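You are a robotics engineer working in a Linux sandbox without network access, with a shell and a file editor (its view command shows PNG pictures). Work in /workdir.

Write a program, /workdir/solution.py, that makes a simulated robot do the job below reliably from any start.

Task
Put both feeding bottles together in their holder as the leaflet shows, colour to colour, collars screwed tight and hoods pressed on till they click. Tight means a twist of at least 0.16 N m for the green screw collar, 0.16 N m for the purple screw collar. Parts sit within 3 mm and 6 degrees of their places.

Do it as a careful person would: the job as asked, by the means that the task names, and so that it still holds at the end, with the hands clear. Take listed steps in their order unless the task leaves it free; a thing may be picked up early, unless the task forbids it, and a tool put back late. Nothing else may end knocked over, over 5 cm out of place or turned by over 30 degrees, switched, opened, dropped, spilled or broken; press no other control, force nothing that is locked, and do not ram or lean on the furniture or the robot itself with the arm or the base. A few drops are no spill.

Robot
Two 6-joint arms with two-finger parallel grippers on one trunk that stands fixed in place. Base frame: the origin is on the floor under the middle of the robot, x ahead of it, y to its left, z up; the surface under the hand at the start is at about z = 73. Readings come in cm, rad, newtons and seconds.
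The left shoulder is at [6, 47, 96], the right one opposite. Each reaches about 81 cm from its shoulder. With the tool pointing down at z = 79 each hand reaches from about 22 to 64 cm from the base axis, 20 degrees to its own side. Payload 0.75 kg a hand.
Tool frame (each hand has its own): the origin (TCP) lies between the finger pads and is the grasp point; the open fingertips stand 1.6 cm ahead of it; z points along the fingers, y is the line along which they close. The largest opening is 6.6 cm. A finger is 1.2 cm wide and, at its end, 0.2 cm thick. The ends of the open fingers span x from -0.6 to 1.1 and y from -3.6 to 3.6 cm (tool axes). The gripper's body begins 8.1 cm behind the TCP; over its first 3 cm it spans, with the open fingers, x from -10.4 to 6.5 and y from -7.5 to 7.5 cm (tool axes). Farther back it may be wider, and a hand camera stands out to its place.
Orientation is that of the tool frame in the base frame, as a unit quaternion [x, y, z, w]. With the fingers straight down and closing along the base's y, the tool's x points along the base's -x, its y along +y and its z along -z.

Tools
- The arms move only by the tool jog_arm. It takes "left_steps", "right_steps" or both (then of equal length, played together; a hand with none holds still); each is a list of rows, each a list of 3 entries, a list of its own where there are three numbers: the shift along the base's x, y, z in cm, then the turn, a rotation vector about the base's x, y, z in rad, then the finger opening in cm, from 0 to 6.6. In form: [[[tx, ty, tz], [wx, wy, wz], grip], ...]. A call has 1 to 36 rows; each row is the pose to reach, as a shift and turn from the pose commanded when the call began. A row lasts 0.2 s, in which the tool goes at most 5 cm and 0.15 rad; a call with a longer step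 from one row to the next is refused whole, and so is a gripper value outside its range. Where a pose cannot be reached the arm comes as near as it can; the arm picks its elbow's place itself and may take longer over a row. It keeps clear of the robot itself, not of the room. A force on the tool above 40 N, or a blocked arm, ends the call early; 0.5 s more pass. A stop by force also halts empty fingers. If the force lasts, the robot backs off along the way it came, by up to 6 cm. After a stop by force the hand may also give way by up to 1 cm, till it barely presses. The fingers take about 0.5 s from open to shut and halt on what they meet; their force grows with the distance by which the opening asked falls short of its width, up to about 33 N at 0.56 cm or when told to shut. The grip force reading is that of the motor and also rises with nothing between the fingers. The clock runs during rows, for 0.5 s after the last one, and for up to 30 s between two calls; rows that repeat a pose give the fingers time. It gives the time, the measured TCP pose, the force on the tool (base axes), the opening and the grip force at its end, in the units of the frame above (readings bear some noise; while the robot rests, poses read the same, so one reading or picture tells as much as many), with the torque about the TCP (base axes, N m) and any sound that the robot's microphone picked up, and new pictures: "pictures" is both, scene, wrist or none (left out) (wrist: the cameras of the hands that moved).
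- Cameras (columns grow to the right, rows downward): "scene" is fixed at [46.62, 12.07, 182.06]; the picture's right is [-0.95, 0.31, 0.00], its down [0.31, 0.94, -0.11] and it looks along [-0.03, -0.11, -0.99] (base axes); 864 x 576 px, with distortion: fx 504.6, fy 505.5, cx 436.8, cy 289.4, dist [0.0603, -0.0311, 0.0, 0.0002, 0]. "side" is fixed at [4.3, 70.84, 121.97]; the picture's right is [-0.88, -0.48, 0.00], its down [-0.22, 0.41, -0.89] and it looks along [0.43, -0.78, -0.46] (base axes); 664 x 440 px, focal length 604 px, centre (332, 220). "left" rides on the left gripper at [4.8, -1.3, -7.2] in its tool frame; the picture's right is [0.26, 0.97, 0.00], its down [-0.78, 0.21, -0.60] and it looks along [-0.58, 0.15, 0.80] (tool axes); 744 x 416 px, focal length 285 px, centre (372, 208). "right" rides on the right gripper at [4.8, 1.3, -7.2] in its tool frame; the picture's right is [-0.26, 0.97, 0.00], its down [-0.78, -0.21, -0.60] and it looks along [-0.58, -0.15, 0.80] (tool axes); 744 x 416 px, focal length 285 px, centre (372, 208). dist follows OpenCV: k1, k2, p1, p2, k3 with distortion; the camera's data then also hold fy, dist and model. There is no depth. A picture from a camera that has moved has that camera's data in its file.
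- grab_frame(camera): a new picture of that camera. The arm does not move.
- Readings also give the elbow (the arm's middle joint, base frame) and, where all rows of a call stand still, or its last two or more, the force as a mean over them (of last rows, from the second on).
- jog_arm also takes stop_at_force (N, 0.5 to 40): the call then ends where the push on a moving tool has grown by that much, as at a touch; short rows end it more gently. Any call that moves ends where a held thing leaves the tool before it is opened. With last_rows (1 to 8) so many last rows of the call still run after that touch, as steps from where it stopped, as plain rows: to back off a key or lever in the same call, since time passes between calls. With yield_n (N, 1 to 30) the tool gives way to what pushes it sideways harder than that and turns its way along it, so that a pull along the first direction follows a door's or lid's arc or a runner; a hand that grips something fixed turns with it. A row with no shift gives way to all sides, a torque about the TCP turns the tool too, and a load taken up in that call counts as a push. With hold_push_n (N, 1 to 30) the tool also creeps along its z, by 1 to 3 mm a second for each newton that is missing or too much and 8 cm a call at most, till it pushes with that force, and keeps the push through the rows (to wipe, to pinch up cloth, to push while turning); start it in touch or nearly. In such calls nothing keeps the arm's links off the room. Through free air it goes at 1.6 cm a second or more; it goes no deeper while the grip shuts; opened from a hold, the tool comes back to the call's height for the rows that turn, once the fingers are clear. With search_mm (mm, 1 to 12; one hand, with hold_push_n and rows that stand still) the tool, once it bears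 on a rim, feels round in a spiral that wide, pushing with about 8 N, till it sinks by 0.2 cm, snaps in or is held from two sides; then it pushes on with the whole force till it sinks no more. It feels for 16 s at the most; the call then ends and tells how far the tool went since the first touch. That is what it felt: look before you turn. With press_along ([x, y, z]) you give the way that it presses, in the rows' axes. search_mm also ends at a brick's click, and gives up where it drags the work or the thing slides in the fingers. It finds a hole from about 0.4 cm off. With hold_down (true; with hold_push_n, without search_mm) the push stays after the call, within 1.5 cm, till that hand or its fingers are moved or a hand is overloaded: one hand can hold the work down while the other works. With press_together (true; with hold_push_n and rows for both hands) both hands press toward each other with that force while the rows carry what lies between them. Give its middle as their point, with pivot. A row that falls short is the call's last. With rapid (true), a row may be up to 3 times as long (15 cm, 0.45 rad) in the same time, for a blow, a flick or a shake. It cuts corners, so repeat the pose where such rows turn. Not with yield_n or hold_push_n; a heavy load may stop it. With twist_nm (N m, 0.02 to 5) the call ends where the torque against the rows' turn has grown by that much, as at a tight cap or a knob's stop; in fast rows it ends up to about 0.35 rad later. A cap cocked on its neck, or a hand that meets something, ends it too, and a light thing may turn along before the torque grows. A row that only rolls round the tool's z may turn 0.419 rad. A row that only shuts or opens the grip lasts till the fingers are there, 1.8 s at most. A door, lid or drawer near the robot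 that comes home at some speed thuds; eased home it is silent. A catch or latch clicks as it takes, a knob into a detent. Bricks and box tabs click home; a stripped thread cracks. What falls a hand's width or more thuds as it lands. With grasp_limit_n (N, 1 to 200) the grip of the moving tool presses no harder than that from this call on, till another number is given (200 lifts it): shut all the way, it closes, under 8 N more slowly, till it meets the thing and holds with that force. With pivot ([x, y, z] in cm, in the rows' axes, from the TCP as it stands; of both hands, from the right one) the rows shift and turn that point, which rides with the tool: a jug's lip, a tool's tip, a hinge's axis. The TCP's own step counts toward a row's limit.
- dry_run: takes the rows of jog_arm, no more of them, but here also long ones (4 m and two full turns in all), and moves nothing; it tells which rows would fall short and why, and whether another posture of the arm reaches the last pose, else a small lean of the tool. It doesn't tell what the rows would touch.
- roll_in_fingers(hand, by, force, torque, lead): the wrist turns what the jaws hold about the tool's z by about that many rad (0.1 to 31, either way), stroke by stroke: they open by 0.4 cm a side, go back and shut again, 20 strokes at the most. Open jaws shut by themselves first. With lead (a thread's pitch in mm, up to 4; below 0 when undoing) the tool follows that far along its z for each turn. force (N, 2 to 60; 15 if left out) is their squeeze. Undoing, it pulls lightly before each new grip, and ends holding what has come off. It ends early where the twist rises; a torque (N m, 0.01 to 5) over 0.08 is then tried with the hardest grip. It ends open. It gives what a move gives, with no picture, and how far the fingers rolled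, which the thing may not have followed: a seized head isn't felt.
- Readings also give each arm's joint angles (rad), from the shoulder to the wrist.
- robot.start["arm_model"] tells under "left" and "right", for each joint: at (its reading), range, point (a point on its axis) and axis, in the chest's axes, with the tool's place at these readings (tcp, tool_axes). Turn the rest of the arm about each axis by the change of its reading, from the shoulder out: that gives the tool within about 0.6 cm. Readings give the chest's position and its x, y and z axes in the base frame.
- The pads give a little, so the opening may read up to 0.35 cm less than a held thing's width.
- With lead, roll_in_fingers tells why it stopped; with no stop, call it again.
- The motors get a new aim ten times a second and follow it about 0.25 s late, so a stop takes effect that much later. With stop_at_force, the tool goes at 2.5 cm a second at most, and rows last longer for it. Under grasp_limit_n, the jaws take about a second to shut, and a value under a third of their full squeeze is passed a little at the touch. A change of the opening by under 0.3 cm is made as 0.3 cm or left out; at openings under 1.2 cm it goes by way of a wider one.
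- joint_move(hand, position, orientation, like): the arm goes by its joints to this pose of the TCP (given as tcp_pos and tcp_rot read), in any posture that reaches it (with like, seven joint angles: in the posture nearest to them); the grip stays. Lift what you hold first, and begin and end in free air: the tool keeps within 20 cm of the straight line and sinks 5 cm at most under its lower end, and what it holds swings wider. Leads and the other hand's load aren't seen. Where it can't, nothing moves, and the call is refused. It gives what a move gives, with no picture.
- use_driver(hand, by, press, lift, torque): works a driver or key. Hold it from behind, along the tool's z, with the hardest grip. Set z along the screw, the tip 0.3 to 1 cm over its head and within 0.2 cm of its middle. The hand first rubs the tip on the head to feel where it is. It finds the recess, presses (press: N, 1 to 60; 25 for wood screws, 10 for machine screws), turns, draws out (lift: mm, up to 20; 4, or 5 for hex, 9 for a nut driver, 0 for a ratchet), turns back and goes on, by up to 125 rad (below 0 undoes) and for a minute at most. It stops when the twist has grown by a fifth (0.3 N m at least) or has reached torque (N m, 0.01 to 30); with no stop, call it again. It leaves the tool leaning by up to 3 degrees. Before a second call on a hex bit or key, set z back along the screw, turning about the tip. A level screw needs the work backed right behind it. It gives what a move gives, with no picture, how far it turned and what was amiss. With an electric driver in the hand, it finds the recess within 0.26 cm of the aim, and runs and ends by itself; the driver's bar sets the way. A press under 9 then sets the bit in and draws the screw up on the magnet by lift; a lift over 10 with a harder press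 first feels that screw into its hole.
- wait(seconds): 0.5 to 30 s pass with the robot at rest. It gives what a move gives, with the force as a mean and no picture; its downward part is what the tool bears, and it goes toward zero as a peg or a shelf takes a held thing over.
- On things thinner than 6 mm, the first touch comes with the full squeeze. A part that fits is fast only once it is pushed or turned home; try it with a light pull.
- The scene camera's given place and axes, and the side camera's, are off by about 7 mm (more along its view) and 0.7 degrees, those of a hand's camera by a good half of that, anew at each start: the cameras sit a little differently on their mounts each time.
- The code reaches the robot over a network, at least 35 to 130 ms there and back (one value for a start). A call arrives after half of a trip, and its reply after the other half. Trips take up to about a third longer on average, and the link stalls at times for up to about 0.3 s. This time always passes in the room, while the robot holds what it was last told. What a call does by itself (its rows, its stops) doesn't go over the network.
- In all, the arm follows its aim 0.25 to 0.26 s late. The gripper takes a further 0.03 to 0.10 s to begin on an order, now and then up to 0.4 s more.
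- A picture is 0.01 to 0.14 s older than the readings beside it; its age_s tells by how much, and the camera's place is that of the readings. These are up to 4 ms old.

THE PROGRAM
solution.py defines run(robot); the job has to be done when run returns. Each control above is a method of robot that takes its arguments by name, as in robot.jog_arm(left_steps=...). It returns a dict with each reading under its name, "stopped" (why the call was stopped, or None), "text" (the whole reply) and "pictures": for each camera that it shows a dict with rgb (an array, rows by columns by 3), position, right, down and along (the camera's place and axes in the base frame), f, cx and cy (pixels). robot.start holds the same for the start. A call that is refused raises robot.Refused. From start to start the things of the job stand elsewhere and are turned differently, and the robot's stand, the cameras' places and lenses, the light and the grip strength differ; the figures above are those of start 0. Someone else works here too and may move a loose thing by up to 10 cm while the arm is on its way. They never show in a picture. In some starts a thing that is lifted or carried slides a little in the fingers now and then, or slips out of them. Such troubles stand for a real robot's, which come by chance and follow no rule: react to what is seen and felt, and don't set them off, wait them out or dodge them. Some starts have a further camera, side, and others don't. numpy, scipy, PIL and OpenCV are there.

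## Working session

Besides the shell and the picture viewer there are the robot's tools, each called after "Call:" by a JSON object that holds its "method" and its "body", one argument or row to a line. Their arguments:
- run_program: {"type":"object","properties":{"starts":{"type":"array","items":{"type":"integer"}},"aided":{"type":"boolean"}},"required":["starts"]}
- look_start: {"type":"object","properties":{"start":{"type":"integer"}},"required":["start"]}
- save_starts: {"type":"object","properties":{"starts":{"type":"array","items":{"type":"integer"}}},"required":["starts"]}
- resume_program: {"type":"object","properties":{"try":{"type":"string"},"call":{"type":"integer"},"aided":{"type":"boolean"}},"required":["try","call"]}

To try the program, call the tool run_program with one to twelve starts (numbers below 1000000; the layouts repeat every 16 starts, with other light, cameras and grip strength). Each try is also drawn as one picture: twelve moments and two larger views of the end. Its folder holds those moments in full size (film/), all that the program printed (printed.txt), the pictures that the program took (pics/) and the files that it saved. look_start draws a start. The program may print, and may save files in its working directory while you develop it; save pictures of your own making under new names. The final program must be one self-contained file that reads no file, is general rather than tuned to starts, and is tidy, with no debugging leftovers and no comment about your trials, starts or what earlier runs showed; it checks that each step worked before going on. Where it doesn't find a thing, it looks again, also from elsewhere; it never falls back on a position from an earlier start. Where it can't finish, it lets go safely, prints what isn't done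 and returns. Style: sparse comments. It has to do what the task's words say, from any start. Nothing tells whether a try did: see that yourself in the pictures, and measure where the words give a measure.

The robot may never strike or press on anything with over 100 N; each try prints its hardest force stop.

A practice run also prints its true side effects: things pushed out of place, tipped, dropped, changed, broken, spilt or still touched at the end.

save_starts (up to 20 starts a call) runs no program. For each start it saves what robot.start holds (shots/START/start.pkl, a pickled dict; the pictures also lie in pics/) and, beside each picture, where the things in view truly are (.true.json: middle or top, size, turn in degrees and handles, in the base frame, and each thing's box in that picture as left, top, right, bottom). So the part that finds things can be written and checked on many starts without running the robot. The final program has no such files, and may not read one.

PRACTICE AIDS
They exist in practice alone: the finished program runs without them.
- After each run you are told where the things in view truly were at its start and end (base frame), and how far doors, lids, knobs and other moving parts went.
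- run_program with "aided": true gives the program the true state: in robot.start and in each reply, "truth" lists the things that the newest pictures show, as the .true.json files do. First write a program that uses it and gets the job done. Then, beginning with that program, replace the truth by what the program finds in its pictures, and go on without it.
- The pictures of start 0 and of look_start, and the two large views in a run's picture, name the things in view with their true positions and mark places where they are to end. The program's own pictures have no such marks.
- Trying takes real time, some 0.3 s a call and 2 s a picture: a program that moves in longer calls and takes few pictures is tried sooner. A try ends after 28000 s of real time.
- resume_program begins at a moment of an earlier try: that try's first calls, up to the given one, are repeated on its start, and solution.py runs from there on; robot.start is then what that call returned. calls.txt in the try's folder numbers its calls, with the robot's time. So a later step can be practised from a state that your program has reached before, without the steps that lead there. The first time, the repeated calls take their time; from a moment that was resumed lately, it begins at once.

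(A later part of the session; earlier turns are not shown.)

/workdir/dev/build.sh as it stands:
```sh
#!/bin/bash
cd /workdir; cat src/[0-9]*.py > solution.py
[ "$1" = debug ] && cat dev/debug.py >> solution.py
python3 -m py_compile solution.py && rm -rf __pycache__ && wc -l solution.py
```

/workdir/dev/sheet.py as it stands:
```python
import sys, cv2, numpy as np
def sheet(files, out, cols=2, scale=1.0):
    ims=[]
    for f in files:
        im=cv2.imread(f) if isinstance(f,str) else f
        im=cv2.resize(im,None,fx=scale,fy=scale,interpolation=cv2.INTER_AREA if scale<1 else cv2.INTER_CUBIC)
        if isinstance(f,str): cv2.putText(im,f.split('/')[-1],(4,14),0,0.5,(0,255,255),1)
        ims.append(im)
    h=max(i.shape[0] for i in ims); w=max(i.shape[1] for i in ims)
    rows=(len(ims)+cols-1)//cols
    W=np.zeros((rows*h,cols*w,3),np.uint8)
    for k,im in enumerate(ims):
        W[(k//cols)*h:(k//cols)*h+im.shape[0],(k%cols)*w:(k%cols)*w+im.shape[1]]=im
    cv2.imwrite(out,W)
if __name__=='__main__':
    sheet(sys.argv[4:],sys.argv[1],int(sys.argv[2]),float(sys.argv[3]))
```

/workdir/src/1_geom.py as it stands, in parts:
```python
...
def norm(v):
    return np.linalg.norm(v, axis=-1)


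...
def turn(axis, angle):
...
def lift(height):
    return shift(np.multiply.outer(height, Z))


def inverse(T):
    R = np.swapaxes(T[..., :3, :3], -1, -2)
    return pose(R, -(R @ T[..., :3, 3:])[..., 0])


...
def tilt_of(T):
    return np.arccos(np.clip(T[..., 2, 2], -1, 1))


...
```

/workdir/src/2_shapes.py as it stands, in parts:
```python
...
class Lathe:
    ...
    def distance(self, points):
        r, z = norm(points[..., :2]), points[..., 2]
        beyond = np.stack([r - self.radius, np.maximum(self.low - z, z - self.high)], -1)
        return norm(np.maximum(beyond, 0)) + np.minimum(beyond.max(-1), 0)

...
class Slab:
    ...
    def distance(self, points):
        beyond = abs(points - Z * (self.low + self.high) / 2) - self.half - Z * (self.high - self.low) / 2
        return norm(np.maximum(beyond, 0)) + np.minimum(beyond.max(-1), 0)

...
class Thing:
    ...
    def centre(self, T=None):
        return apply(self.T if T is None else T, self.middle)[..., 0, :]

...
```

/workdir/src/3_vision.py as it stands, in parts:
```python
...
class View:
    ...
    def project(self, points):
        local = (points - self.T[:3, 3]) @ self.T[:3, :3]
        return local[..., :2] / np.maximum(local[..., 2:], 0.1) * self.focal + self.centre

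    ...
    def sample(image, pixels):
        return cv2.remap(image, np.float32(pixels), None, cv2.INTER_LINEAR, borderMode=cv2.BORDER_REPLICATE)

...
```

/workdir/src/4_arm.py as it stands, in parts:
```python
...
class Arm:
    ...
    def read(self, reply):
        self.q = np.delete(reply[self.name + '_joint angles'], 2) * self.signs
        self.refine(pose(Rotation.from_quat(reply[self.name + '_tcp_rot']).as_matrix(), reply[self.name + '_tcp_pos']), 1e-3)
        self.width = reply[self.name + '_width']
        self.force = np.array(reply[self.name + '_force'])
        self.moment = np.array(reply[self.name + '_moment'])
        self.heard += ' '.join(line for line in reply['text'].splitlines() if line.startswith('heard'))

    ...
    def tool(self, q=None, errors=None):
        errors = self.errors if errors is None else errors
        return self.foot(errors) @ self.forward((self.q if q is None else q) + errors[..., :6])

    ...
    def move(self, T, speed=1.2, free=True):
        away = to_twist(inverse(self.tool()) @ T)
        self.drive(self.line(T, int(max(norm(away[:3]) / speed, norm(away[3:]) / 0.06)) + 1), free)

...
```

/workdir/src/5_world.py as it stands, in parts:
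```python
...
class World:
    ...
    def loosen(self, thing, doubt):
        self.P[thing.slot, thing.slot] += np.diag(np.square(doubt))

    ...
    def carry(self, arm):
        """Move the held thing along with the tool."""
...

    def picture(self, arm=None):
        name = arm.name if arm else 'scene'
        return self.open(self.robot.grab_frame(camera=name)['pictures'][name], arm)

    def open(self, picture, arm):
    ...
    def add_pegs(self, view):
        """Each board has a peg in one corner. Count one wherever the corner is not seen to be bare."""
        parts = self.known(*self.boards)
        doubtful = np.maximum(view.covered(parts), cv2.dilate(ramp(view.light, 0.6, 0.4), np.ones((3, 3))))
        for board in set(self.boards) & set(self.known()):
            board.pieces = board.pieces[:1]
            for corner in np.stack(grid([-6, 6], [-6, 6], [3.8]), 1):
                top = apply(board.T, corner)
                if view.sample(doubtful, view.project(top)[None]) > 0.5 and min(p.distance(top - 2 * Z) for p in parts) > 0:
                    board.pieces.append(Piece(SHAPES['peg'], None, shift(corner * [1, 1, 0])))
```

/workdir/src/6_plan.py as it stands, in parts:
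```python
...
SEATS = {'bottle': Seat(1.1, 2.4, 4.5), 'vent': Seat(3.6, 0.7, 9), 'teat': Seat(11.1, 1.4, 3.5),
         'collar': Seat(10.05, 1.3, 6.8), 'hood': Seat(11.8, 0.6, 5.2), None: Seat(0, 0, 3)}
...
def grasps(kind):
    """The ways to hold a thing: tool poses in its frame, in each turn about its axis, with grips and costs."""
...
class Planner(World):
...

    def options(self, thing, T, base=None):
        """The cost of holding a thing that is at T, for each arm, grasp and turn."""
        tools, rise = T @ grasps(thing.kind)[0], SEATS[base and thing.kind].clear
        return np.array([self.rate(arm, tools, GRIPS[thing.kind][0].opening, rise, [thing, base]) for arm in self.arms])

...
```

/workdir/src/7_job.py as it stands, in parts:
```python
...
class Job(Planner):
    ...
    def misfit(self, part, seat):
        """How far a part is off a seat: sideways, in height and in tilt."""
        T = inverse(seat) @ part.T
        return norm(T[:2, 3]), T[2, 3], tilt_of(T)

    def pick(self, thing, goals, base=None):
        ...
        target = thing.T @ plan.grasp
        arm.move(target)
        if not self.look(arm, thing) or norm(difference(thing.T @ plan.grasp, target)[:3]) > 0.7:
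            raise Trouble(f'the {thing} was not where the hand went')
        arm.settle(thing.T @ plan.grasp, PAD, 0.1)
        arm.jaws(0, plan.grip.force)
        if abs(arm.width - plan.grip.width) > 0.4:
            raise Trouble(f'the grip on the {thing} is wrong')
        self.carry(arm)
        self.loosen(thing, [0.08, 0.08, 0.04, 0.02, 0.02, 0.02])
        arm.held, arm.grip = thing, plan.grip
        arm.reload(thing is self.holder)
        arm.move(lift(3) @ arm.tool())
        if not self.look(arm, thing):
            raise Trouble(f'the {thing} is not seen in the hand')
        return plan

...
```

```bash
cd /workdir && cut -c1-210 runs/018_start15/log.txt | head -150
```

```text
  2  > survey 
  3    travel L =  [ 24.17  47.06 104.11] q[ 0.   -0.66  2.21  0.    1.5   0.  ] miss [  1.88 -12.97  11.22   1.49  -4.34   2.43]
  4    travel R =  [ 24.07 -47.01 104.23] q[-0.   -0.67  2.21  0.    1.5  -0.01] miss [ -2.99 -16.9    9.47   2.22   0.83  -7.02]
  5   pic5 None 
  6    travel L =  [42.63 36.42 96.37] q[-0.28  0.13  1.74 -0.    1.29  0.04] miss [ 2.2  14.75  0.95 -4.43  0.12  2.28]
  7   pic7 L bboa91 wlea68 gbot61 bven64 atea61
  8    travel L =  [43.43 30.59 96.95] q[-0.41  0.19  1.61 -0.01  1.36 -1.62] miss [ 1.44  2.61 -3.3  -3.38  7.29  5.37]
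  9   pic9 L bboa89 gbot63 bven76 gcol76 ghoo96 atea47
 10    travel L =  [32.16 39.73 94.21] q[-0.24 -0.56  2.6  -0.1   0.5   0.11] miss [-3.99 -5.82 -5.03  3.91 11.84 -5.25]
 11   pic11 L bboa96 wlea70 gbot70 bven56 atea62
 12    travel L =  [48.55 37.73 96.59] q[-0.21  0.28  1.51 -0.01  1.35  1.58] miss [ -1.08   3.74   7.29   7.23 -14.76  -3.23]
 13   pic13 L whol77 bboa97 bboa89 wlea66 gbot58 pbot69 bven73 bven59 pcol77 phoo97 atea65 atea35
 14    travel L =  [50.46 33.02 96.95] q[-0.3   0.39  1.32 -0.03  1.43  2.69] miss [-2.    5.6  -8.5  -5.04  8.68  2.94]
 15   pic15 L bboa95 bven69 gcol59 atea55 atea50
 16    travel L =  [41.98  2.88 93.91] q[-0.88  0.82  0.68 -0.02  1.59  0.84] miss [-2.43  1.5   1.34  4.68  0.76 -0.72]
 17   pic17 L whol79 bboa71 pbot70 bven82 pcol74 phoo97 atea50
 18    travel L =  [34.48 20.79 93.85] q[-0.75 -0.01  2.02 -0.01  0.82 -0.9 ] miss [ 1.47 -2.71  8.79 -2.02 -5.27 -1.68]
 19   pic19 L bboa93 wlea43 bven59 gcol70 ghoo70 phoo80 atea61
 20    travel L =  [ 24.18  47.28 104.25] q[ 0.   -0.66  2.2  -0.    1.5   0.01] miss [  2.99 -14.16   1.14  -2.24   2.47   7.01]
 21    travel R =  [ 45.2  -23.88  95.68] q[ 0.54  0.37  1.4  -0.01  1.39 -0.02] miss [ 1.39 21.08  1.78 -5.39 -3.94  2.81]
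 22   pic22 R whol65 bboa86 wlea64 pbot61 bven72 phoo88 atea61
 23    travel R =  [ 44.55 -18.07  96.75] q[ 0.67  0.45  1.23 -0.09  1.48  1.53] miss [-1.89 -0.27 -1.53  3.24  6.56  0.48]
 24   pic24 R bboa98 pbot66 bven72 pcol69 atea55
 25    travel R =  [ 35.75 -29.57  94.08] q[ 0.54 -0.27  2.39 -0.01  0.44 -0.16] miss [ -0.17  -1.76  -1.38  19.44   3.71 -15.87]
 26   pic26 R whol82 bboa89 bboa93 wlea38 gbot61 pbot67 bven74 phoo83 atea62 atea65
 27    travel R =  [ 51.12 -23.82  96.52] q[ 0.51  0.56  1.07 -0.11  1.52 -1.62] miss [  5.41   0.73   4.84 -19.04  -6.97  22.58]
 28   pic28 R whol74 bboa90 bboa99 wlea60 gbot58 pbot71 bven72 bven58 gcol73 pcol63 ghoo85 phoo58 atea74 atea59
 29    travel R =  [ 52.11 -19.04  96.68] q[ 0.57  0.72  0.79 -0.09  1.65 -2.77] miss [-1.93  3.74 -6.26 -0.97  4.09 -4.09]
 30   pic30 R whol82 bboa95 pbot55 bven89 gcol79 pcol78 atea63
 31    travel R =  [42.16 -5.44 94.34] q[ 0.88  0.77  0.78 -0.09  1.6  -0.93] miss [ -0.25  -1.81  -0.92   1.93 -11.53  -0.2 ]
 32   pic32 R whol74 bboa83 gbot65 bven58 gcol68 ghoo78 atea60
 33    travel R =  [ 35.42 -16.52  93.76] q[ 0.84  0.12  1.87 -0.12  0.88  0.81] miss [-0.75  2.87  1.81 -2.17 10.86 -4.5 ]
 34   pic34 R whol70 bboa83 wlea43 pbot75 bven67 pcol74 phoo84 atea60
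 34  > set_holder 
 34  > fit_part bottle green
 35    travel R =  [ 24.66 -45.94 104.65] q[-0.   -0.67  2.2   0.01  1.5   0.  ] miss [ -1.44 -19.07   1.57   6.4   -3.99   1.21]
 36   pic36 None whol80 bboa99 bboa99 wlea80 gbot54 pbot55 bven83 bven73 gcol66 pcol65 ghoo77 phoo66 atea56
 36   > pick gbot whol
 36     plan gbot whol = plan(0.8 L tip6.3 lean5 goal[39.09  3.23 74.11] tilt0) 
 37     travel L =  [53.75 41.95 88.42] q[-0.11  0.46  1.51 -0.02  1.08 -0.14] miss [ 1.22 12.24 -8.33 -6.51 -1.01 -3.23]
 38    pic38 L 
 38     inspect gbot True = True 0.50/1.00 tw[-0.03  0.09 -0.48] at [54.02 42.01 73.81] tilt 0.3 true [54.1, 41.5, 79.2] 0 err [-1.11  5.08  0.07]
 38     plan gbot whol = plan(0.4 L tip6.3 lean5 goal[39.09  3.23 74.11] tilt0) 
 42     settle L =  miss [-0.4  -0.03 -1.29 -0.11  0.72 -0.16] F-3
 43     move L =  miss [-0.47  0.29  0.14  0.11  0.23 -0.22] F1
 44    pic44 L 
 44     inspect gbot False = True 0.42/1.00 tw[-0.23 -0.16  0.13] at [53.99 42.   73.8 ] tilt 0.0 true [54.1, 41.5, 79.2] 0 err [-1.14  5.01  0.01]
 44     settle L 0.10 =  miss [-0.58 -0.11  0.25  0.13  0.19 -0.27] F1
 45     jaws L 0 200 =  w4.9 at [54.16 42.02 81.74] F[-0.7  0.6  3.2] M[ 0.08 -0.04 -0.03] q5 -0.14
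 46     move L =  miss [ 0.07 -0.33 -2.27 -0.05  0.02 -0.03] F-3
 47    pic47 L 
 47     inspect gbot False = True 0.45/0.96 tw[ 0.27  0.42 -0.14] at [54.04 41.99 76.6 ] tilt 0.2 true [54.2, 41.5, 82.0] 0 err [-1.71  4.77  0.  ]
 47   < pick gbot whol = plan(0.4 L tip6.3 lean5 goal[39.09  3.23 74.11] tilt0) 
 47   > hover L whol
 48     travel L =  [45.02 11.96 91.65] q[-0.73  0.58  1.19 -0.03  1.28  0.05] miss [-4.71 -5.41  6.2   1.42 -5.59  0.16]
 49    pic49 L bven52 phoo79
 49     inspect whol False = True 0.64/0.49 tw[ 0.22 -0.12  0.22] at [40.29 -1.42 73.01] tilt 0.0 true [40.2, -1.8, 74.8] 0 err [ 0.88  3.75 -0.42]
 49     inspect gbot False = True 0.39/0.94 tw[ 0.1  -0.29 -0.16] at [44.95 11.96 83.73] tilt 0.3 true [44.9, 11.6, 89.1] 0 err [0.23 3.85 0.32]
 50     travel L =  [39.35  2.74 86.77] q[-0.92  0.74  1.08 -0.04  1.22  0.12] miss [ -1.03   4.47 -15.81  -0.48  -1.12  -1.7 ]
 50   > lower L whol
 51    pic51 L pbot61 bven76 phoo75 atea66
 51     inspect whol False =  0.89/0.17 tw[-0.27  0.39 -0.01] at [40.29 -1.42 73.01] tilt 0.0 true [40.2, -1.8, 74.8] 0 err [ 0.89  3.82 -0.42]
 51     inspect gbot False = True 0.42/0.93 tw[ 0.32  0.05 -0.25] at [39.33  2.69 78.88] tilt 0.9 true [39.2, 2.4, 84.3] 1 err [ 0.84  3.59 -0.24]
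 59     settle L 0.05 =  miss [ 1.39  0.11 -0.1   0.67 -0.24  0.22] F0
 60     move L =  miss [-2.29  2.49 -1.47  0.46  0.37 -0.33] F0
 61    pic61 L bboa59 pbot74 bven84 phoo74 atea63
 61     inspect whol False =  0.69/0.21 tw[0.36 0.19 0.16] at [40.29 -1.41 73.01] tilt 0.0 true [40.2, -1.8, 74.8] 0 err [ 0.92  3.85 -0.41]
 61     inspect gbot False = True 0.45/0.94 tw[ 0.08  0.02 -0.25] at [38.81  3.43 76.78] tilt 0.4 true [38.8, 3.0, 82.2] 1 err [ 0.39  4.01 -0.24]
 64     settle L 0.05 =  miss [-0.23  0.66 -1.3  -0.15 -0.04  0.27] F-1
 65     move L =  miss [ 1.27 -0.64  0.71 -0.28 -0.23 -0.11] F1
 66     move L =  miss [ 0.12  1.14 -1.53  0.22  0.13 -0.06] F0
 67     move L =  miss [ 1.04  0.81 -0.6   0.06  0.03  0.18] F0
 68     move L =  miss [ 1.01  0.24  1.45 -0.09 -0.07  0.12] F1
 69     move L =  miss [0.66 0.83 0.87 0.08 0.03 0.11] F0
 70     move L =  miss [ 0.71  0.74  1.81 -0.06 -0.07  0.11] F1
 71    pic71 L bboa75 pbot81 bven88 phoo78 atea60
 71     inspect whol False = True 0.76/0.27 tw[ 0.21  0.09 -0.16] at [40.31 -1.41 73.01] tilt 0.0 true [40.2, -1.8, 74.8] 0 err [ 1.07  3.9  -0.42]
 71     inspect gbot False = True 0.46/0.77 tw[-0.25  0.05  0.02] at [39.14  3.18 74.21] tilt 0.2 true [39.1, 2.8, 79.7] 0 err [ 0.28  3.96 -0.95]
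 71     misfit gbot = (0.06 0.09 0.00) 
 71   < lower L whol = True 
 71   > let_go L
 72     jaws L 6.60 =  w6.6 at [39.17  3.25 81.9 ] F[ 1.  -0.6  1.1] M[ 0.    0.05 -0.04] q5 0.12
 73     move L =  miss [-0.4  -1.1   2.98 -0.29 -0.18  0.18] F-2
 73   > seated L gbot green 0.00
 74    pic74 L bboa67 pbot69 bven79 phoo85 atea50
 74     inspect whol False = True 0.67/0.61 tw[-0.31  0.07  0.16] at [40.31 -1.41 73.01] tilt 0.0 true [40.2, -1.8, 74.8] 0 err [ 1.08  3.88 -0.41]
 74     inspect gbot False = True 0.57/0.83 tw[ 0.07 -0.15 -2.05] at [39.16  3.2  74.1 ] tilt 0.5 true [39.0, 2.8, 79.5] 0 err [1.17 4.03 0.05]
 75     travel L =  [32.94  6.56 89.29] q[-0.98  0.47  1.46 -0.03  1.11  0.05] miss [ 2.85  3.66 -8.9  -1.59  7.42  1.37]
 76    pic76 L bboa62 pbot66 bven81 pcol77 phoo78 atea66
 76     inspect whol False = True 0.70/0.71 tw[-0.18 -0.09  0.06] at [40.31 -1.41 73.01] tilt 0.0 true [40.2, -1.8, 74.8] 0 err [ 1.08  3.87 -0.42]
 76     inspect gbot False = True 0.63/0.73 tw[ 0.31 -0.49 -0.76] at [39.17  3.19 74.09] tilt 0.5 true [39.0, 2.8, 79.5] 0 err [ 1.16  3.91 -0.11]
 76     misfit gbot = (0.08 -0.02 0.01) 
 76   < seated L gbot green 0.00 = True 
 76  > fit_part bottle purple
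 77    travel L =  [ 24.05  47.48 104.4 ] q[-0.   -0.68  2.2   0.    1.5  -0.  ] miss [ -2.53 -26.02   2.45   0.25  -2.69  -2.27]
 78   pic78 None whol77 bboa98 bboa99 wlea81 gbot50 pbot54 bven84 bven69 gcol68 pcol69 ghoo77 phoo71 atea55 atea46
 78   > pick pbot whol
 78     plan pbot whol = plan(0.9 R tip6.3 lean5 goal[41.51 -6.08 74.11] tilt0) 
 79     travel R =  [ 50.77 -27.13  88.01] q[ 0.44  0.51  1.44 -0.08  1.13 -0.16] miss [ 3.01 17.17 -3.01 -5.24  0.04  4.89]
 80    pic80 R bboa93 bven79 phoo76 atea74
 80     inspect pbot True = True 0.60/1.00 tw[ 0.35  0.23 -0.67] at [ 51.12 -26.95  73.82] tilt 0.1 true [50.9, -27.3, 79.2] 0 err [2.32 3.45 0.19]
 80     plan pbot whol = plan(0.4 R tip6.3 lean5 goal[41.51 -6.08 74.11] tilt0) 
 82     settle R =  miss [ 0.66  0.44  0.44 -0.25  0.05  0.03] F-1
 83     move R =  miss [-1.64  0.18  0.92  0.03  0.27 -0.09] F2
 84    pic84 R bboa90 bven72 atea76
 84     inspect pbot False = True 0.42/0.99 tw[ 0.21  0.43 -0.47] at [ 51.13 -26.95  73.81] tilt 0.0 true [50.9, -27.3, 79.2] 0 err [2.32 3.51 0.1 ]
 85     settle R 0.10 =  miss [-0.57 -0.33 -0.09 -0.12 -0.03 -0.08] F0
 86     jaws R 0 200 =  w4.88 at [ 51.3  -26.9   81.76] F[-0.1 -1.3  3. ] M[ 0.13 -0.23  0.03] q5 -0.16
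 87     move R =  miss [-0.33  0.27 -4.63 -0.1   0.44  0.01] F-2
 88    pic88 R bboa83 bven!0 atea64
 88     inspect pbot False = True 0.46/0.95 tw[ 1.26 -0.98 -0.35] at [ 51.09 -26.95  76.39] tilt 0.4 true [50.9, -27.3, 81.8] 1 err [ 2.25  3.47 -0.14]
 88   < pick pbot whol = plan(0.4 R tip6.3 lean5 goal[41.51 -6.08 74.11] tilt0) 
 88   > hover R whol
 89     travel R =  [ 47.5  -15.09  86.53] q[ 0.67  0.64  1.28 -0.06  1.16 -0.46] miss [-2.49 -4.58  8.86  0.12 -5.48 -5.43]
 90    pic90 R bven66 phoo61
 90     inspect whol False = True 0.56/0.73 tw[0.14 0.   0.1 ] at [40.31 -1.43 73.01] tilt 0.1 true [40.2, -1.8, 74.8] 0 err [ 1.07  3.7  -0.41]
 90     inspect pbot False = True 0.45/0.89 tw[ 0.02 -0.35 -4.47] at [ 47.39 -15.31  78.24] tilt 0.2 true [47.3, -15.6, 83.3] 0 err [0.8  2.74 3.38]
 91     travel R =  [41.39 -5.61 86.91] q[ 0.88  0.72  1.12 -0.05  1.24 -0.52] miss [ 4.28  4.41 -9.28 -0.15  5.88  3.14]
 91   > lower R whol
 92    pic92 R bboa90 bven65 atea79
 92     inspect whol False = True 0.74/0.36 tw[-0.09  0.04  0.35] at [40.3  -1.42 73.01] tilt 0.1 true [40.2, -1.8, 74.8] 0 err [ 1.06  3.77 -0.4 ]
 92     inspect pbot False = True 0.48/0.93 tw[ 0.9   0.79 -4.01] at [41.35 -5.82 78.44] tilt 0.3 true [41.3, -6.1, 83.7] 0 err [0.57 3.03 1.4 ]
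100     settle R 0.05 =  miss [ 1.2   1.93 -2.36 -0.63 -0.52 -0.84] F1
101     move R =  miss [-0.97 -1.43 -0.51 -0.04  0.08  0.03] F1
102    pic102 R bboa91 bven68 atea73
102     inspect whol False = True 0.54/0.30 tw[-0.18 -0.19  0.41] at [40.31 -1.42 73.01] tilt 0.1 true [40.2, -1.8, 74.8] 0 err [ 1.09  3.74 -0.39]
102     inspect pbot False = True 0.46/0.92 tw[ 0.57  0.63 -2.14] at [41.29 -6.2  76.76] tilt 0.3 true [41.2, -6.5, 82.1] 0 err [1.2  2.95 0.6 ]
109     settle R 0.05 =  miss [ 0.49 -0.08 -0.81  0.21  0.06 -0.29] F0
110     move R =  miss [ 0.89 -0.56 -0.96  0.12 -0.16 -0.11] F1
111     move R =  miss [ 0.39 -1.04 -0.41 -0.16  0.12 -0.15] F-0
112     move R =  miss [ 1.26 -0.81 -0.2  -0.04 -0.12 -0.16] F0
113     move R =  miss [ 1.03 -0.86  0.12 -0.11 -0.15 -0.06] F2
114     move R =  miss [ 1.21 -0.63 -0.54 -0.1  -0.08 -0.16] F1
115     move R =  miss [ 1.48 -0.27  2.17 -0.01 -0.17 -0.18] F6
116    pic116 R bboa80 gbot64 bven53 atea94
116     inspect whol False = True 0.61/0.30 tw[-0.08 -0.21  0.2 ] at [40.31 -1.43 73.01] tilt 0.1 true [40.2, -1.8, 74.8] 0 err [ 1.12  3.68 -0.4 ]
116     inspect pbot False = True 0.55/0.73 tw[ 0.22  0.29 -1.45] at [41.56 -6.1  74.16] tilt 0.1 true [41.5, -6.4, 79.5] 0 err [0.7  3.   0.56]
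116     misfit pbot = (0.05 0.05 0.00) 
116   < lower R whol = True 
116   > let_go R
117     jaws R 6.60 =  w6.6 at [41.62 -5.93 82.59] F[0.3 1.  1.5] M[-0.03  0.02 -0.07] q5 -0.51
118     move R =  miss [ 0.51 -2.32 -2.86 -0.33  0.34 -0.07] F-2
118   > seated R pbot purple 0.00
119    pic119 R bboa96 wlea71 gbot52 bven66 ghoo82 atea75
119     inspect whol False = True 0.69/0.50 tw[-0.16 -0.15  0.75] at [40.31 -1.43 73.01] tilt 0.1 true [40.2, -1.8, 74.8] 0 err [ 1.08  3.72 -0.39]
119     inspect pbot False = True 0.55/0.80 tw[ 0.07  0.54 -1.46] at [41.58 -6.07 74.09] tilt 0.2 true [41.5, -6.4, 79.5] 0 err [ 0.6   3.31 -0.08]
120     travel R =  [ 41.55 -12.6   89.37] q[ 0.78  0.51  1.4  -0.04  1.17 -0.6 ] miss [ 0.57  2.01 -7.27 -1.03 -2.08  1.12]
121    pic121 R bboa94 bboa100 wlea57 gbot70 bven50 bven66 atea77
121     inspect whol False = True 0.83/0.39 tw[ 0.01 -0.13  0.12] at [40.3  -1.43 73.01] tilt 0.1 true [40.2, -1.8, 74.8] 0 err [ 1.04  3.7  -0.39]
121     inspect pbot False = True 0.55/0.73 tw[ 0.24  0.64 -0.91] at [41.57 -6.07 74.08] tilt 0.2 true [41.5, -6.4, 79.5] 0 err [ 0.6   3.38 -0.21]
```

```bash
cd /workdir && cut -c1-190 runs/018_start15/log.txt | sed -n '150,260p' | grep -v -e 'move' -e travel -e 'pic[0-9]' ; echo; cut -c1-190 runs/018_start0/log.txt | tail -45 | head -28
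```

```text
121     inspect pbot False = True 0.55/0.73 tw[ 0.24  0.64 -0.91] at [41.57 -6.07 74.08] tilt 0.2 true [41.5, -6.4, 79.5] 0 err [ 0.6   3.38 -0.21]
121     misfit pbot = (0.07 -0.03 0.00) 
121   < seated R pbot purple 0.00 = True 
121  > fit_part vent green
123   > pick bven gbot
123     plan bven gbot = plan(0.9 L tip7.7 lean10 goal[39.1   3.16 77.7 ] tilt0) 
125     inspect bven True = True 0.65/1.00 tw[ 0.33 -0.24 -0.7 ] at [54.6  26.46 73.82] tilt 1.5 true [54.5, 26.0, 78.2] 0 err [-0.1   4.35  0.17]
125     plan bven gbot = plan(0.4 L tip7.7 lean10 goal[39.1   3.16 77.7 ] tilt0) 
128     settle L =  miss [-0.18 -0.37  1.44  0.46 -0.54  0.83] F1
130    ADOPT bven mark 0.54 [ 0.34 -0.15 -0.1  -1.24 -2.16 -0.13]
130     inspect bven False = True 0.47/0.93 tw[-0.18 -0.03  0.12] at [54.78 26.27 73.71] tilt 2.6 true [54.5, 26.0, 78.2] 0 err [ 0.97  3.59 -0.94]
132     settle L 0.10 =  miss [-0.12 -0.21  0.41  0.21 -0.31  0.35] F-1
133     jaws L 0 20 =  w1.08 at [54.55 26.37 83.2 ] F[ 3.1 -1.4 -0.2] M[0.05 0.05 0.  ] q5 0.12
135     inspect bven False = True 0.56/0.80 tw[-0.44  0.16  1.39] at [54.53 26.39 76.66] tilt 1.2 true [54.5, 26.0, 81.1] 1 err [-0.55  4.17 -0.42]
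135   < pick bven gbot = plan(0.4 L tip7.7 lean10 goal[39.1   3.16 77.7 ] tilt0) 
135   > hover L gbot
137     inspect gbot False = True 0.44/0.73 tw[-0.44 -0.53 -0.45] at [39.07  3.14 74.1 ] tilt 0.1 true [39.0, 2.8, 79.5] 0 err [0.62 3.46 0.02]
137     inspect bven False = True 0.62/0.80 tw[-0.15  0.36  0.55] at [42.11 12.02 86.84] tilt 0.3 true [42.1, 11.7, 91.3] 0 err [ 0.05  3.4  -0.56]
138   > lower L gbot
139     inspect gbot False = True 0.42/0.36 tw[ 0.07  0.04 -0.37] at [39.07  3.15 74.1 ] tilt 0.1 true [39.0, 2.8, 79.5] 0 err [0.6  3.5  0.02]
139     inspect bven False = True 0.49/0.79 tw[-0.14  0.15  0.45] at [38.97  3.02 86.65] tilt 0.2 true [39.0, 2.7, 91.1] 0 err [-0.36  3.1  -0.49]
141     settle L 0.05 =  miss [ 0.22 -0.84 -1.15  0.55 -0.07  0.17] F0
143     inspect gbot False = True 0.46/0.61 tw[ 0.29 -0.01 -0.43] at [39.08  3.15 74.1 ] tilt 0.1 true [39.0, 2.8, 79.5] 0 err [0.67 3.54 0.02]
143     inspect bven False = True 0.54/0.60 tw[-0.18  0.02  0.27] at [39.11  3.23 78.71] tilt 0.4 true [39.1, 2.9, 83.1] 0 err [-0.06  3.09  0.1 ]
149     settle L 0.05 =  miss [ 0.43  0.44  1.31 -0.23  0.16 -0.2 ] F-1
152     inspect gbot False = True 0.43/0.55 tw[-0.29  0.11  0.59] at [39.07  3.15 74.1 ] tilt 0.1 true [39.0, 2.8, 79.5] 0 err [0.65 3.54 0.03]
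152     inspect bven False = True 0.54/0.58 tw[-0.09  0.14  0.3 ] at [39.18  3.   77.77] tilt 0.5 true [39.2, 2.7, 82.2] 0 err [-0.33  3.36 -0.28]
152     misfit bven = (0.19 0.07 0.01) 
152   < lower L gbot = True 
152   > let_go L
153     jaws L 3.40 =  w3.38 at [39.26  3.02 87.08] F[-0.3 -0.1  1.2] M[-0.01 -0.02  0.01] q5 0.12
154   > seated L bven green 0.00
155     inspect gbot False = True 0.61/0.48 tw[ 0.1   0.11 -0.12] at [39.07  3.16 74.1 ] tilt 0.1 true [39.0, 2.8, 79.5] 0 err [0.67 3.59 0.03]
155     inspect bven False = True 0.79/0.91 tw[-1.05  0.91 -1.64] at [39.21  3.01 77.67] tilt 1.9 true [39.0, 2.8, 82.1] 0 err [ 1.06  3.06 -0.34]
157     inspect gbot False = True 0.61/0.52 tw[-0.02  0.1   0.3 ] at [39.07  3.16 74.1 ] tilt 0.1 true [39.0, 2.8, 79.5] 0 err [0.67 3.6  0.02]
157     inspect bven False = True 0.68/0.78 tw[ 0.17 -0.3  -0.52] at [39.2   3.03 77.65] tilt 1.6 true [39.0, 2.8, 82.1] 0 err [ 0.99  3.12 -0.48]
157     misfit bven = (0.18 -0.05 0.03) 
157   < seated L bven green 0.00 = True 
157  > fit_part vent purple
159   > pick bven pbot
159     plan bven pbot = plan(0.9 R tip7.7 lean10 goal[41.55 -6.08 77.69] tilt0) 
161     inspect bven True = True 0.64/1.00 tw[ 0.05  0.01 -0.21] at [ 53.44 -19.38  73.78] tilt 0.7 true [53.2, -19.7, 78.2] 0 err [ 1.96  3.46 -0.18]
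161     plan bven pbot = plan(0.4 R tip7.7 lean10 goal[41.55 -6.08 77.69] tilt0) 
163     inspect bven True = True 0.75/1.00 tw[-0.05  0.07 -0.35] at [ 53.37 -19.35  73.79] tilt 0.1 true [53.2, -19.7, 78.2] 0 err [ 1.6   3.58 -0.15]
163     plan bven pbot = plan(0.4 R tip7.7 lean10 goal[41.55 -6.08 77.69] tilt0) 
163     settle R =  miss [-0.9   0.84 -0.08  0.15 -0.14 -0.26] F-2
165     inspect bven False = True 0.63/0.92 tw[-0.23 -0.02  0.17] at [ 53.36 -19.34  73.79] tilt 0.1 true [53.2, -19.7, 78.2] 0 err [ 1.53  3.59 -0.12]
166     settle R 0.10 =  miss [ 0.57  0.54  0.18  0.12 -0.44  0.03] F1
167     jaws R 0 20 =  w1.08 at [ 53.71 -19.18  83.28] F[-2.9 -1.7  1.1] M[0.02 0.03 0.02] q5 -0.05
169     inspect bven False = True 0.65/0.81 tw[ 1.13 -0.96  0.55] at [ 53.33 -19.41  76.67] tilt 0.4 true [53.2, -19.8, 81.1] 1 err [ 1.49  3.64 -0.34]
169   < pick bven pbot = plan(0.4 R tip7.7 lean10 goal[41.55 -6.08 77.69] tilt0) 
169   > hover R pbot
171     inspect pbot False = True 0.54/0.72 tw[-0.06  0.55 -0.49] at [41.52 -6.07 74.09] tilt 0.0 true [41.5, -6.4, 79.5] 0 err [ 0.23  3.28 -0.09]
171     inspect bven False = True 0.71/0.81 tw[ 0.06 -0.19  0.28] at [ 44.62 -15.13  87.12] tilt 0.4 true [44.5, -15.5, 91.5] 0 err [1.1  3.46 0.21]
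172   > lower R pbot
173     inspect pbot False = True 0.60/0.57 tw[-0.04 -0.1   0.05] at [41.52 -6.07 74.09] tilt 0.0 true [41.5, -6.4, 79.5] 0 err [ 0.18  3.24 -0.09]
173     inspect bven False = True 0.60/0.83 tw[-0.01 -0.26  0.29] at [41.19 -6.1  86.38] tilt 0.4 true [41.2, -6.4, 90.8] 1 err [ 0.06  3.3  -0.17]
178     settle R 0.05 =  miss [-0.26  0.98 -1.16 -0.54 -0.25 -0.2 ] F-1
180     inspect pbot False = True 0.50/0.68 tw[-0.05 -0.21  0.41] at [41.52 -6.08 74.09] tilt 0.0 true [41.5, -6.4, 79.5] 0 err [ 0.19  3.19 -0.08]
180     inspect bven False = True 0.66/0.60 tw[-0.05 -0.1   0.26] at [41.58 -5.88 78.94] tilt 0.5 true [41.5, -6.3, 83.4] 0 err [ 0.77  3.81 -0.62]
188     settle R 0.05 =  miss [ 1.83  0.15  2.45  0.51 -0.21 -0.42] F1
191     inspect pbot False = True 0.64/0.57 tw[-0.17 -0.26  0.69] at [41.52 -6.08 74.09] tilt 0.0 true [41.5, -6.4, 79.5] 0 err [ 0.21  3.16 -0.05]
191     inspect bven False = True 0.69/0.60 tw[-0.04 -0.11  0.24] at [41.56 -5.99 77.69] tilt 0.4 true [41.5, -6.4, 82.1] 0 err [ 0.58  3.81 -0.07]
191     misfit bven = (0.10 -0.00 0.01) 
191   < lower R pbot = True 
191   > let_go R
192     jaws R 3.40 =  w3.38 at [41.67 -5.74 87.06] F[-0.7 -1.3  1. ] M[ 0.01 -0.06  0.02] q5 -0.22
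193   > seated R bven purple 0.00
194     inspect pbot False = True 0.71/0.53 tw[-0.15 -0.24  0.41] at [41.52 -6.09 74.09] tilt 0.0 true [41.5, -6.4, 79.5] 0 err [ 0.18  3.12 -0.06]

195     settle L 0.05 =  miss [-1.29  1.55 -2.31  0.53  0.21  0.3 ] F-1
196     move L =  miss [-1.37 -0.11 -1.08  0.03  0.19 -0.22] F1
197    pic197 L whol81 bboa82 bven83 atea77
197     inspect gbot False = True 0.47/0.58 tw[-0.18  0.34  0.39] at [38.71  2.63 74.08] tilt 0.0 true [39.0, 2.5, 79.5] 0 err [-2.92  1.25 -0.17]
197     inspect bven False = True 0.59/0.61 tw[-0.08 -0.31 -0.26] at [38.62  2.61 78.62] tilt 0.1 true [38.9, 2.4, 83.1] 0 err [-2.8   2.16 -0.79]
205     settle L 0.05 =  miss [-1.89  0.87  0.76  0.15 -0.16 -0.73] F-2
206     move L =  miss [-0.07 -0.87  1.9  -0.2  -0.12 -0.22] F0
207     move L =  miss [ 0.13 -0.4   1.42 -0.1  -0.05 -0.2 ] F-0
208    pic208 L whol83 bboa86 bven86 atea76
208     inspect gbot False = True 0.52/0.55 tw[-0.35  0.08  0.65] at [38.7   2.63 74.09] tilt 0.0 true [39.0, 2.5, 79.5] 0 err [-2.93  1.26 -0.15]
208     inspect bven False = True 0.46/0.48 tw[-0.02 -0.08 -0.1 ] at [38.74  2.61 77.63] tilt 0.2 true [39.0, 2.5, 82.1] 0 err [-2.64  1.21 -0.74]
208     misfit bven = (0.04 -0.06 0.00) 
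208   < lower L gbot = True 
208   > let_go L
209     jaws L 3.40 =  w3.39 at [38.95  2.49 87.22] F[-0.2  0.5  0.1] M[-0.03 -0.03 -0.01] q5 -0.04
210     move L =  miss [-0.57  0.51  0.31 -0.09  0.11  0.1 ] F-2
210   > seated L bven green 0.00
211    pic211 L whol78 bboa86 wlea61 pbot73 bven87 atea73
211     inspect gbot False = True 0.67/0.52 tw[ 0.02  0.11 -0.07] at [38.7   2.63 74.08] tilt 0.1 true [39.0, 2.5, 79.5] 0 err [-2.91  1.27 -0.15]
211     inspect bven False = True 0.74/0.86 tw[ 0.53 -0.15  0.05] at [38.93  2.47 77.64] tilt 1.7 true [39.0, 2.4, 82.1] 0 err [-1.62  1.6  -0.6 ]
212     travel L =  [35.32  6.52 94.31] q[-0.94  0.41  1.39  0.    1.15 -0.05] miss [ 2.03 -1.82 -2.92  0.25 -0.01  1.23]
213    pic213 L whol76 bboa91 wlea66 pbot65 atea77
213     inspect gbot False = True 0.44/0.69 tw[-0.44  0.45  1.55] at [38.71  2.63 74.09] tilt 0.1 true [39.0, 2.5, 79.5] 0 err [-2.87  1.24 -0.13]
213     inspect bven False = True 0.70/0.80 tw[ 0.3  -0.34 -0.31] at [38.95  2.47 77.65] tilt 1.8 true [39.0, 2.4, 82.1] 0 err [-1.52  1.57 -0.49]
213     misfit bven = (0.29 -0.03 0.03) 
213   < seated L bven green 0.00 = False 
213   TROUBLE the blue vent does not sit right
213  Traceback (most recent call last):
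```

```bash
cd /workdir && python3 dev/sheet.py /tmp/a.jpg 2 0.62 runs/018_start15/v{044,061,090,116,130,152}.jpg
```

```text
(no output)
```

View /tmp/a.jpg

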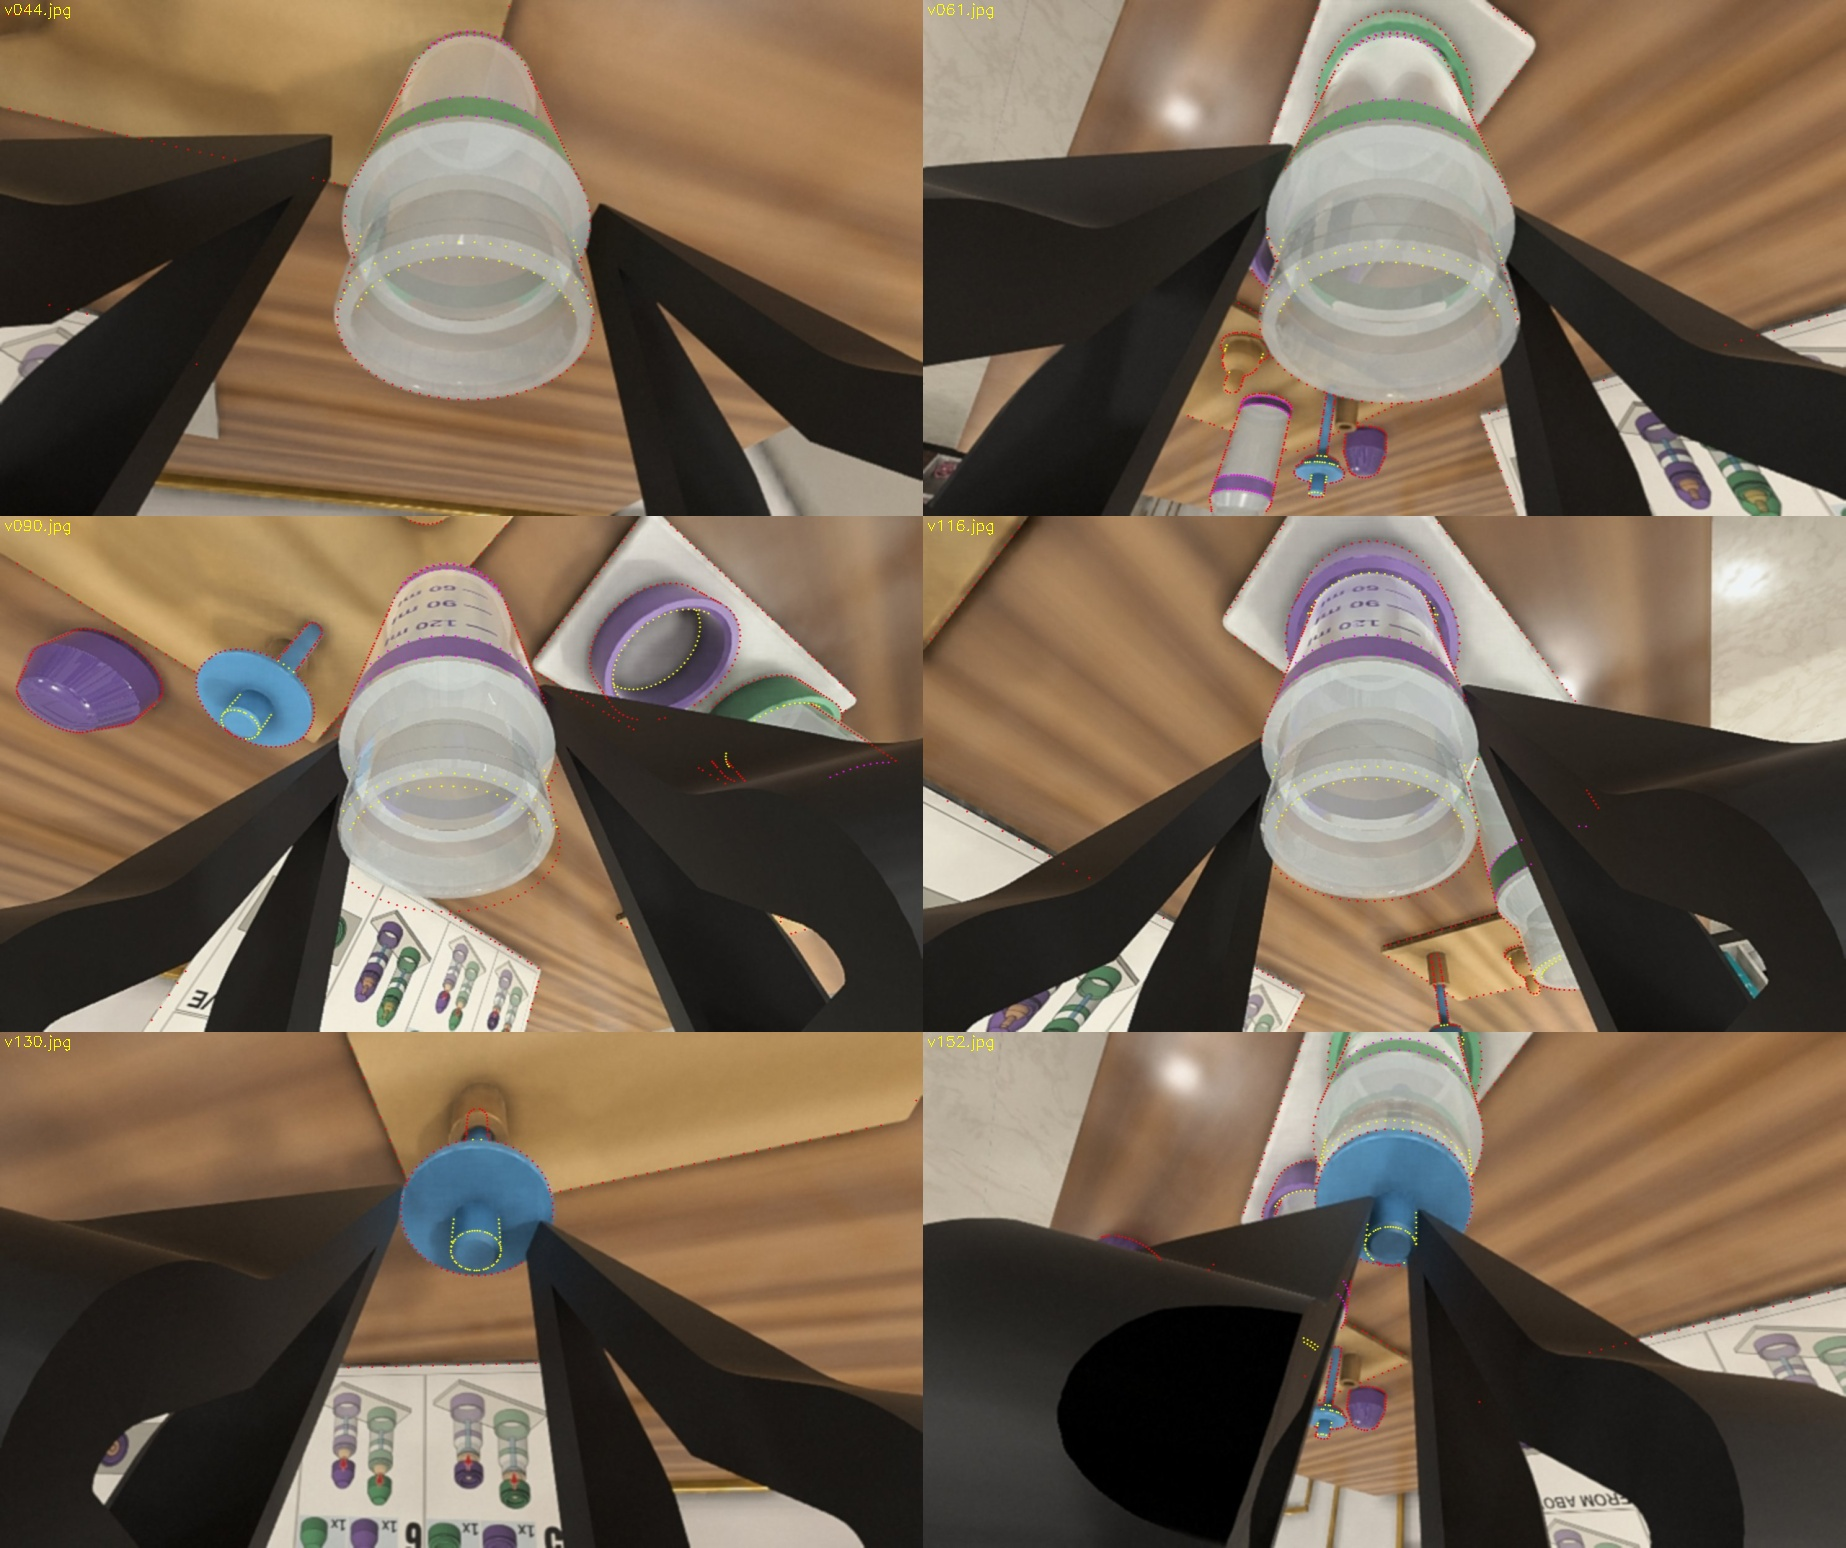

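```bash
cd /workdir && python3 - <<'E'
import re
def sub(f, a, b):
    s = open(f).read(); assert s.count(a) == 1, (f, a, s.count(a)); open(f, 'w').write(s.replace(a, b))
sub('src/7_job.py', """        T = inverse(seat) @ part.T
        return norm(T[:2, 3]), T[2, 3], tilt_of(T)""", """        T = inverse(seat) @ part.T
        away = part.centre(T) - part.middle
        return norm(away[:2]), away[2], tilt_of(T)""")
sub('src/5_world.py', """            self.carry(arm)
            arm.view = view
""", """            self.carry(arm)
            arm.view = view
            if arm.held:
                self.let_slide(arm)
""")
sub('src/5_world.py', """    def picture(self, arm=None):""", """    def let_slide(self, arm):
        \"\"\"Allow for the held thing's sliding down or outward, and its pivoting between the pads.\"\"\"
        slot, (_, across, along) = arm.held.slot, arm.tool()[:3, :3].T
        ways = np.array([np.r_[0.4 * Z, 0 * Z], np.r_[0.4 * along, 0 * Z], np.r_[0 * Z, 0.03 * across]])
        self.P[slot, slot] += ways.T @ ways
        self.loosen(arm.held, [0.03, 0.03, 0, 0.003, 0.003, 0.003])

    def picture(self, arm=None):""")
sub('src/5_world.py', """                if view.sample(doubtful, view.project(top)[None]) > 0.5 and min(p.distance(top - 2 * Z) for p in parts) > 0:
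""", """                taken = any(part.distance(top - 2 * Z) < 0 for part in parts if part.kind != 'vent')
                if view.sample(doubtful, view.project(top)[None]) > 0.5 and not taken:
""")
sub('src/7_job.py', "arm.move(lift(3) @ arm.tool())", "arm.move(lift(4.5 if thing.kind == 'vent' else 3) @ arm.tool())")
sub('src/6_plan.py', """    def options(self, thing, T, base=None):
        \"\"\"The cost of holding a thing that is at T, for each arm, grasp and turn.\"\"\"
        tools, rise = T @ grasps(thing.kind)[0], SEATS[base and thing.kind].clear""", """    def options(self, thing, T, base=None):
        \"\"\"The cost of holding a thing that is at T, on a base or on the table, for each arm, grasp and turn.\"\"\"
        tools, rise = T @ grasps(thing.kind)[0], SEATS[base and thing.kind].clear""")
E
dev/build.sh debug
```

```text
1500 solution.py
```

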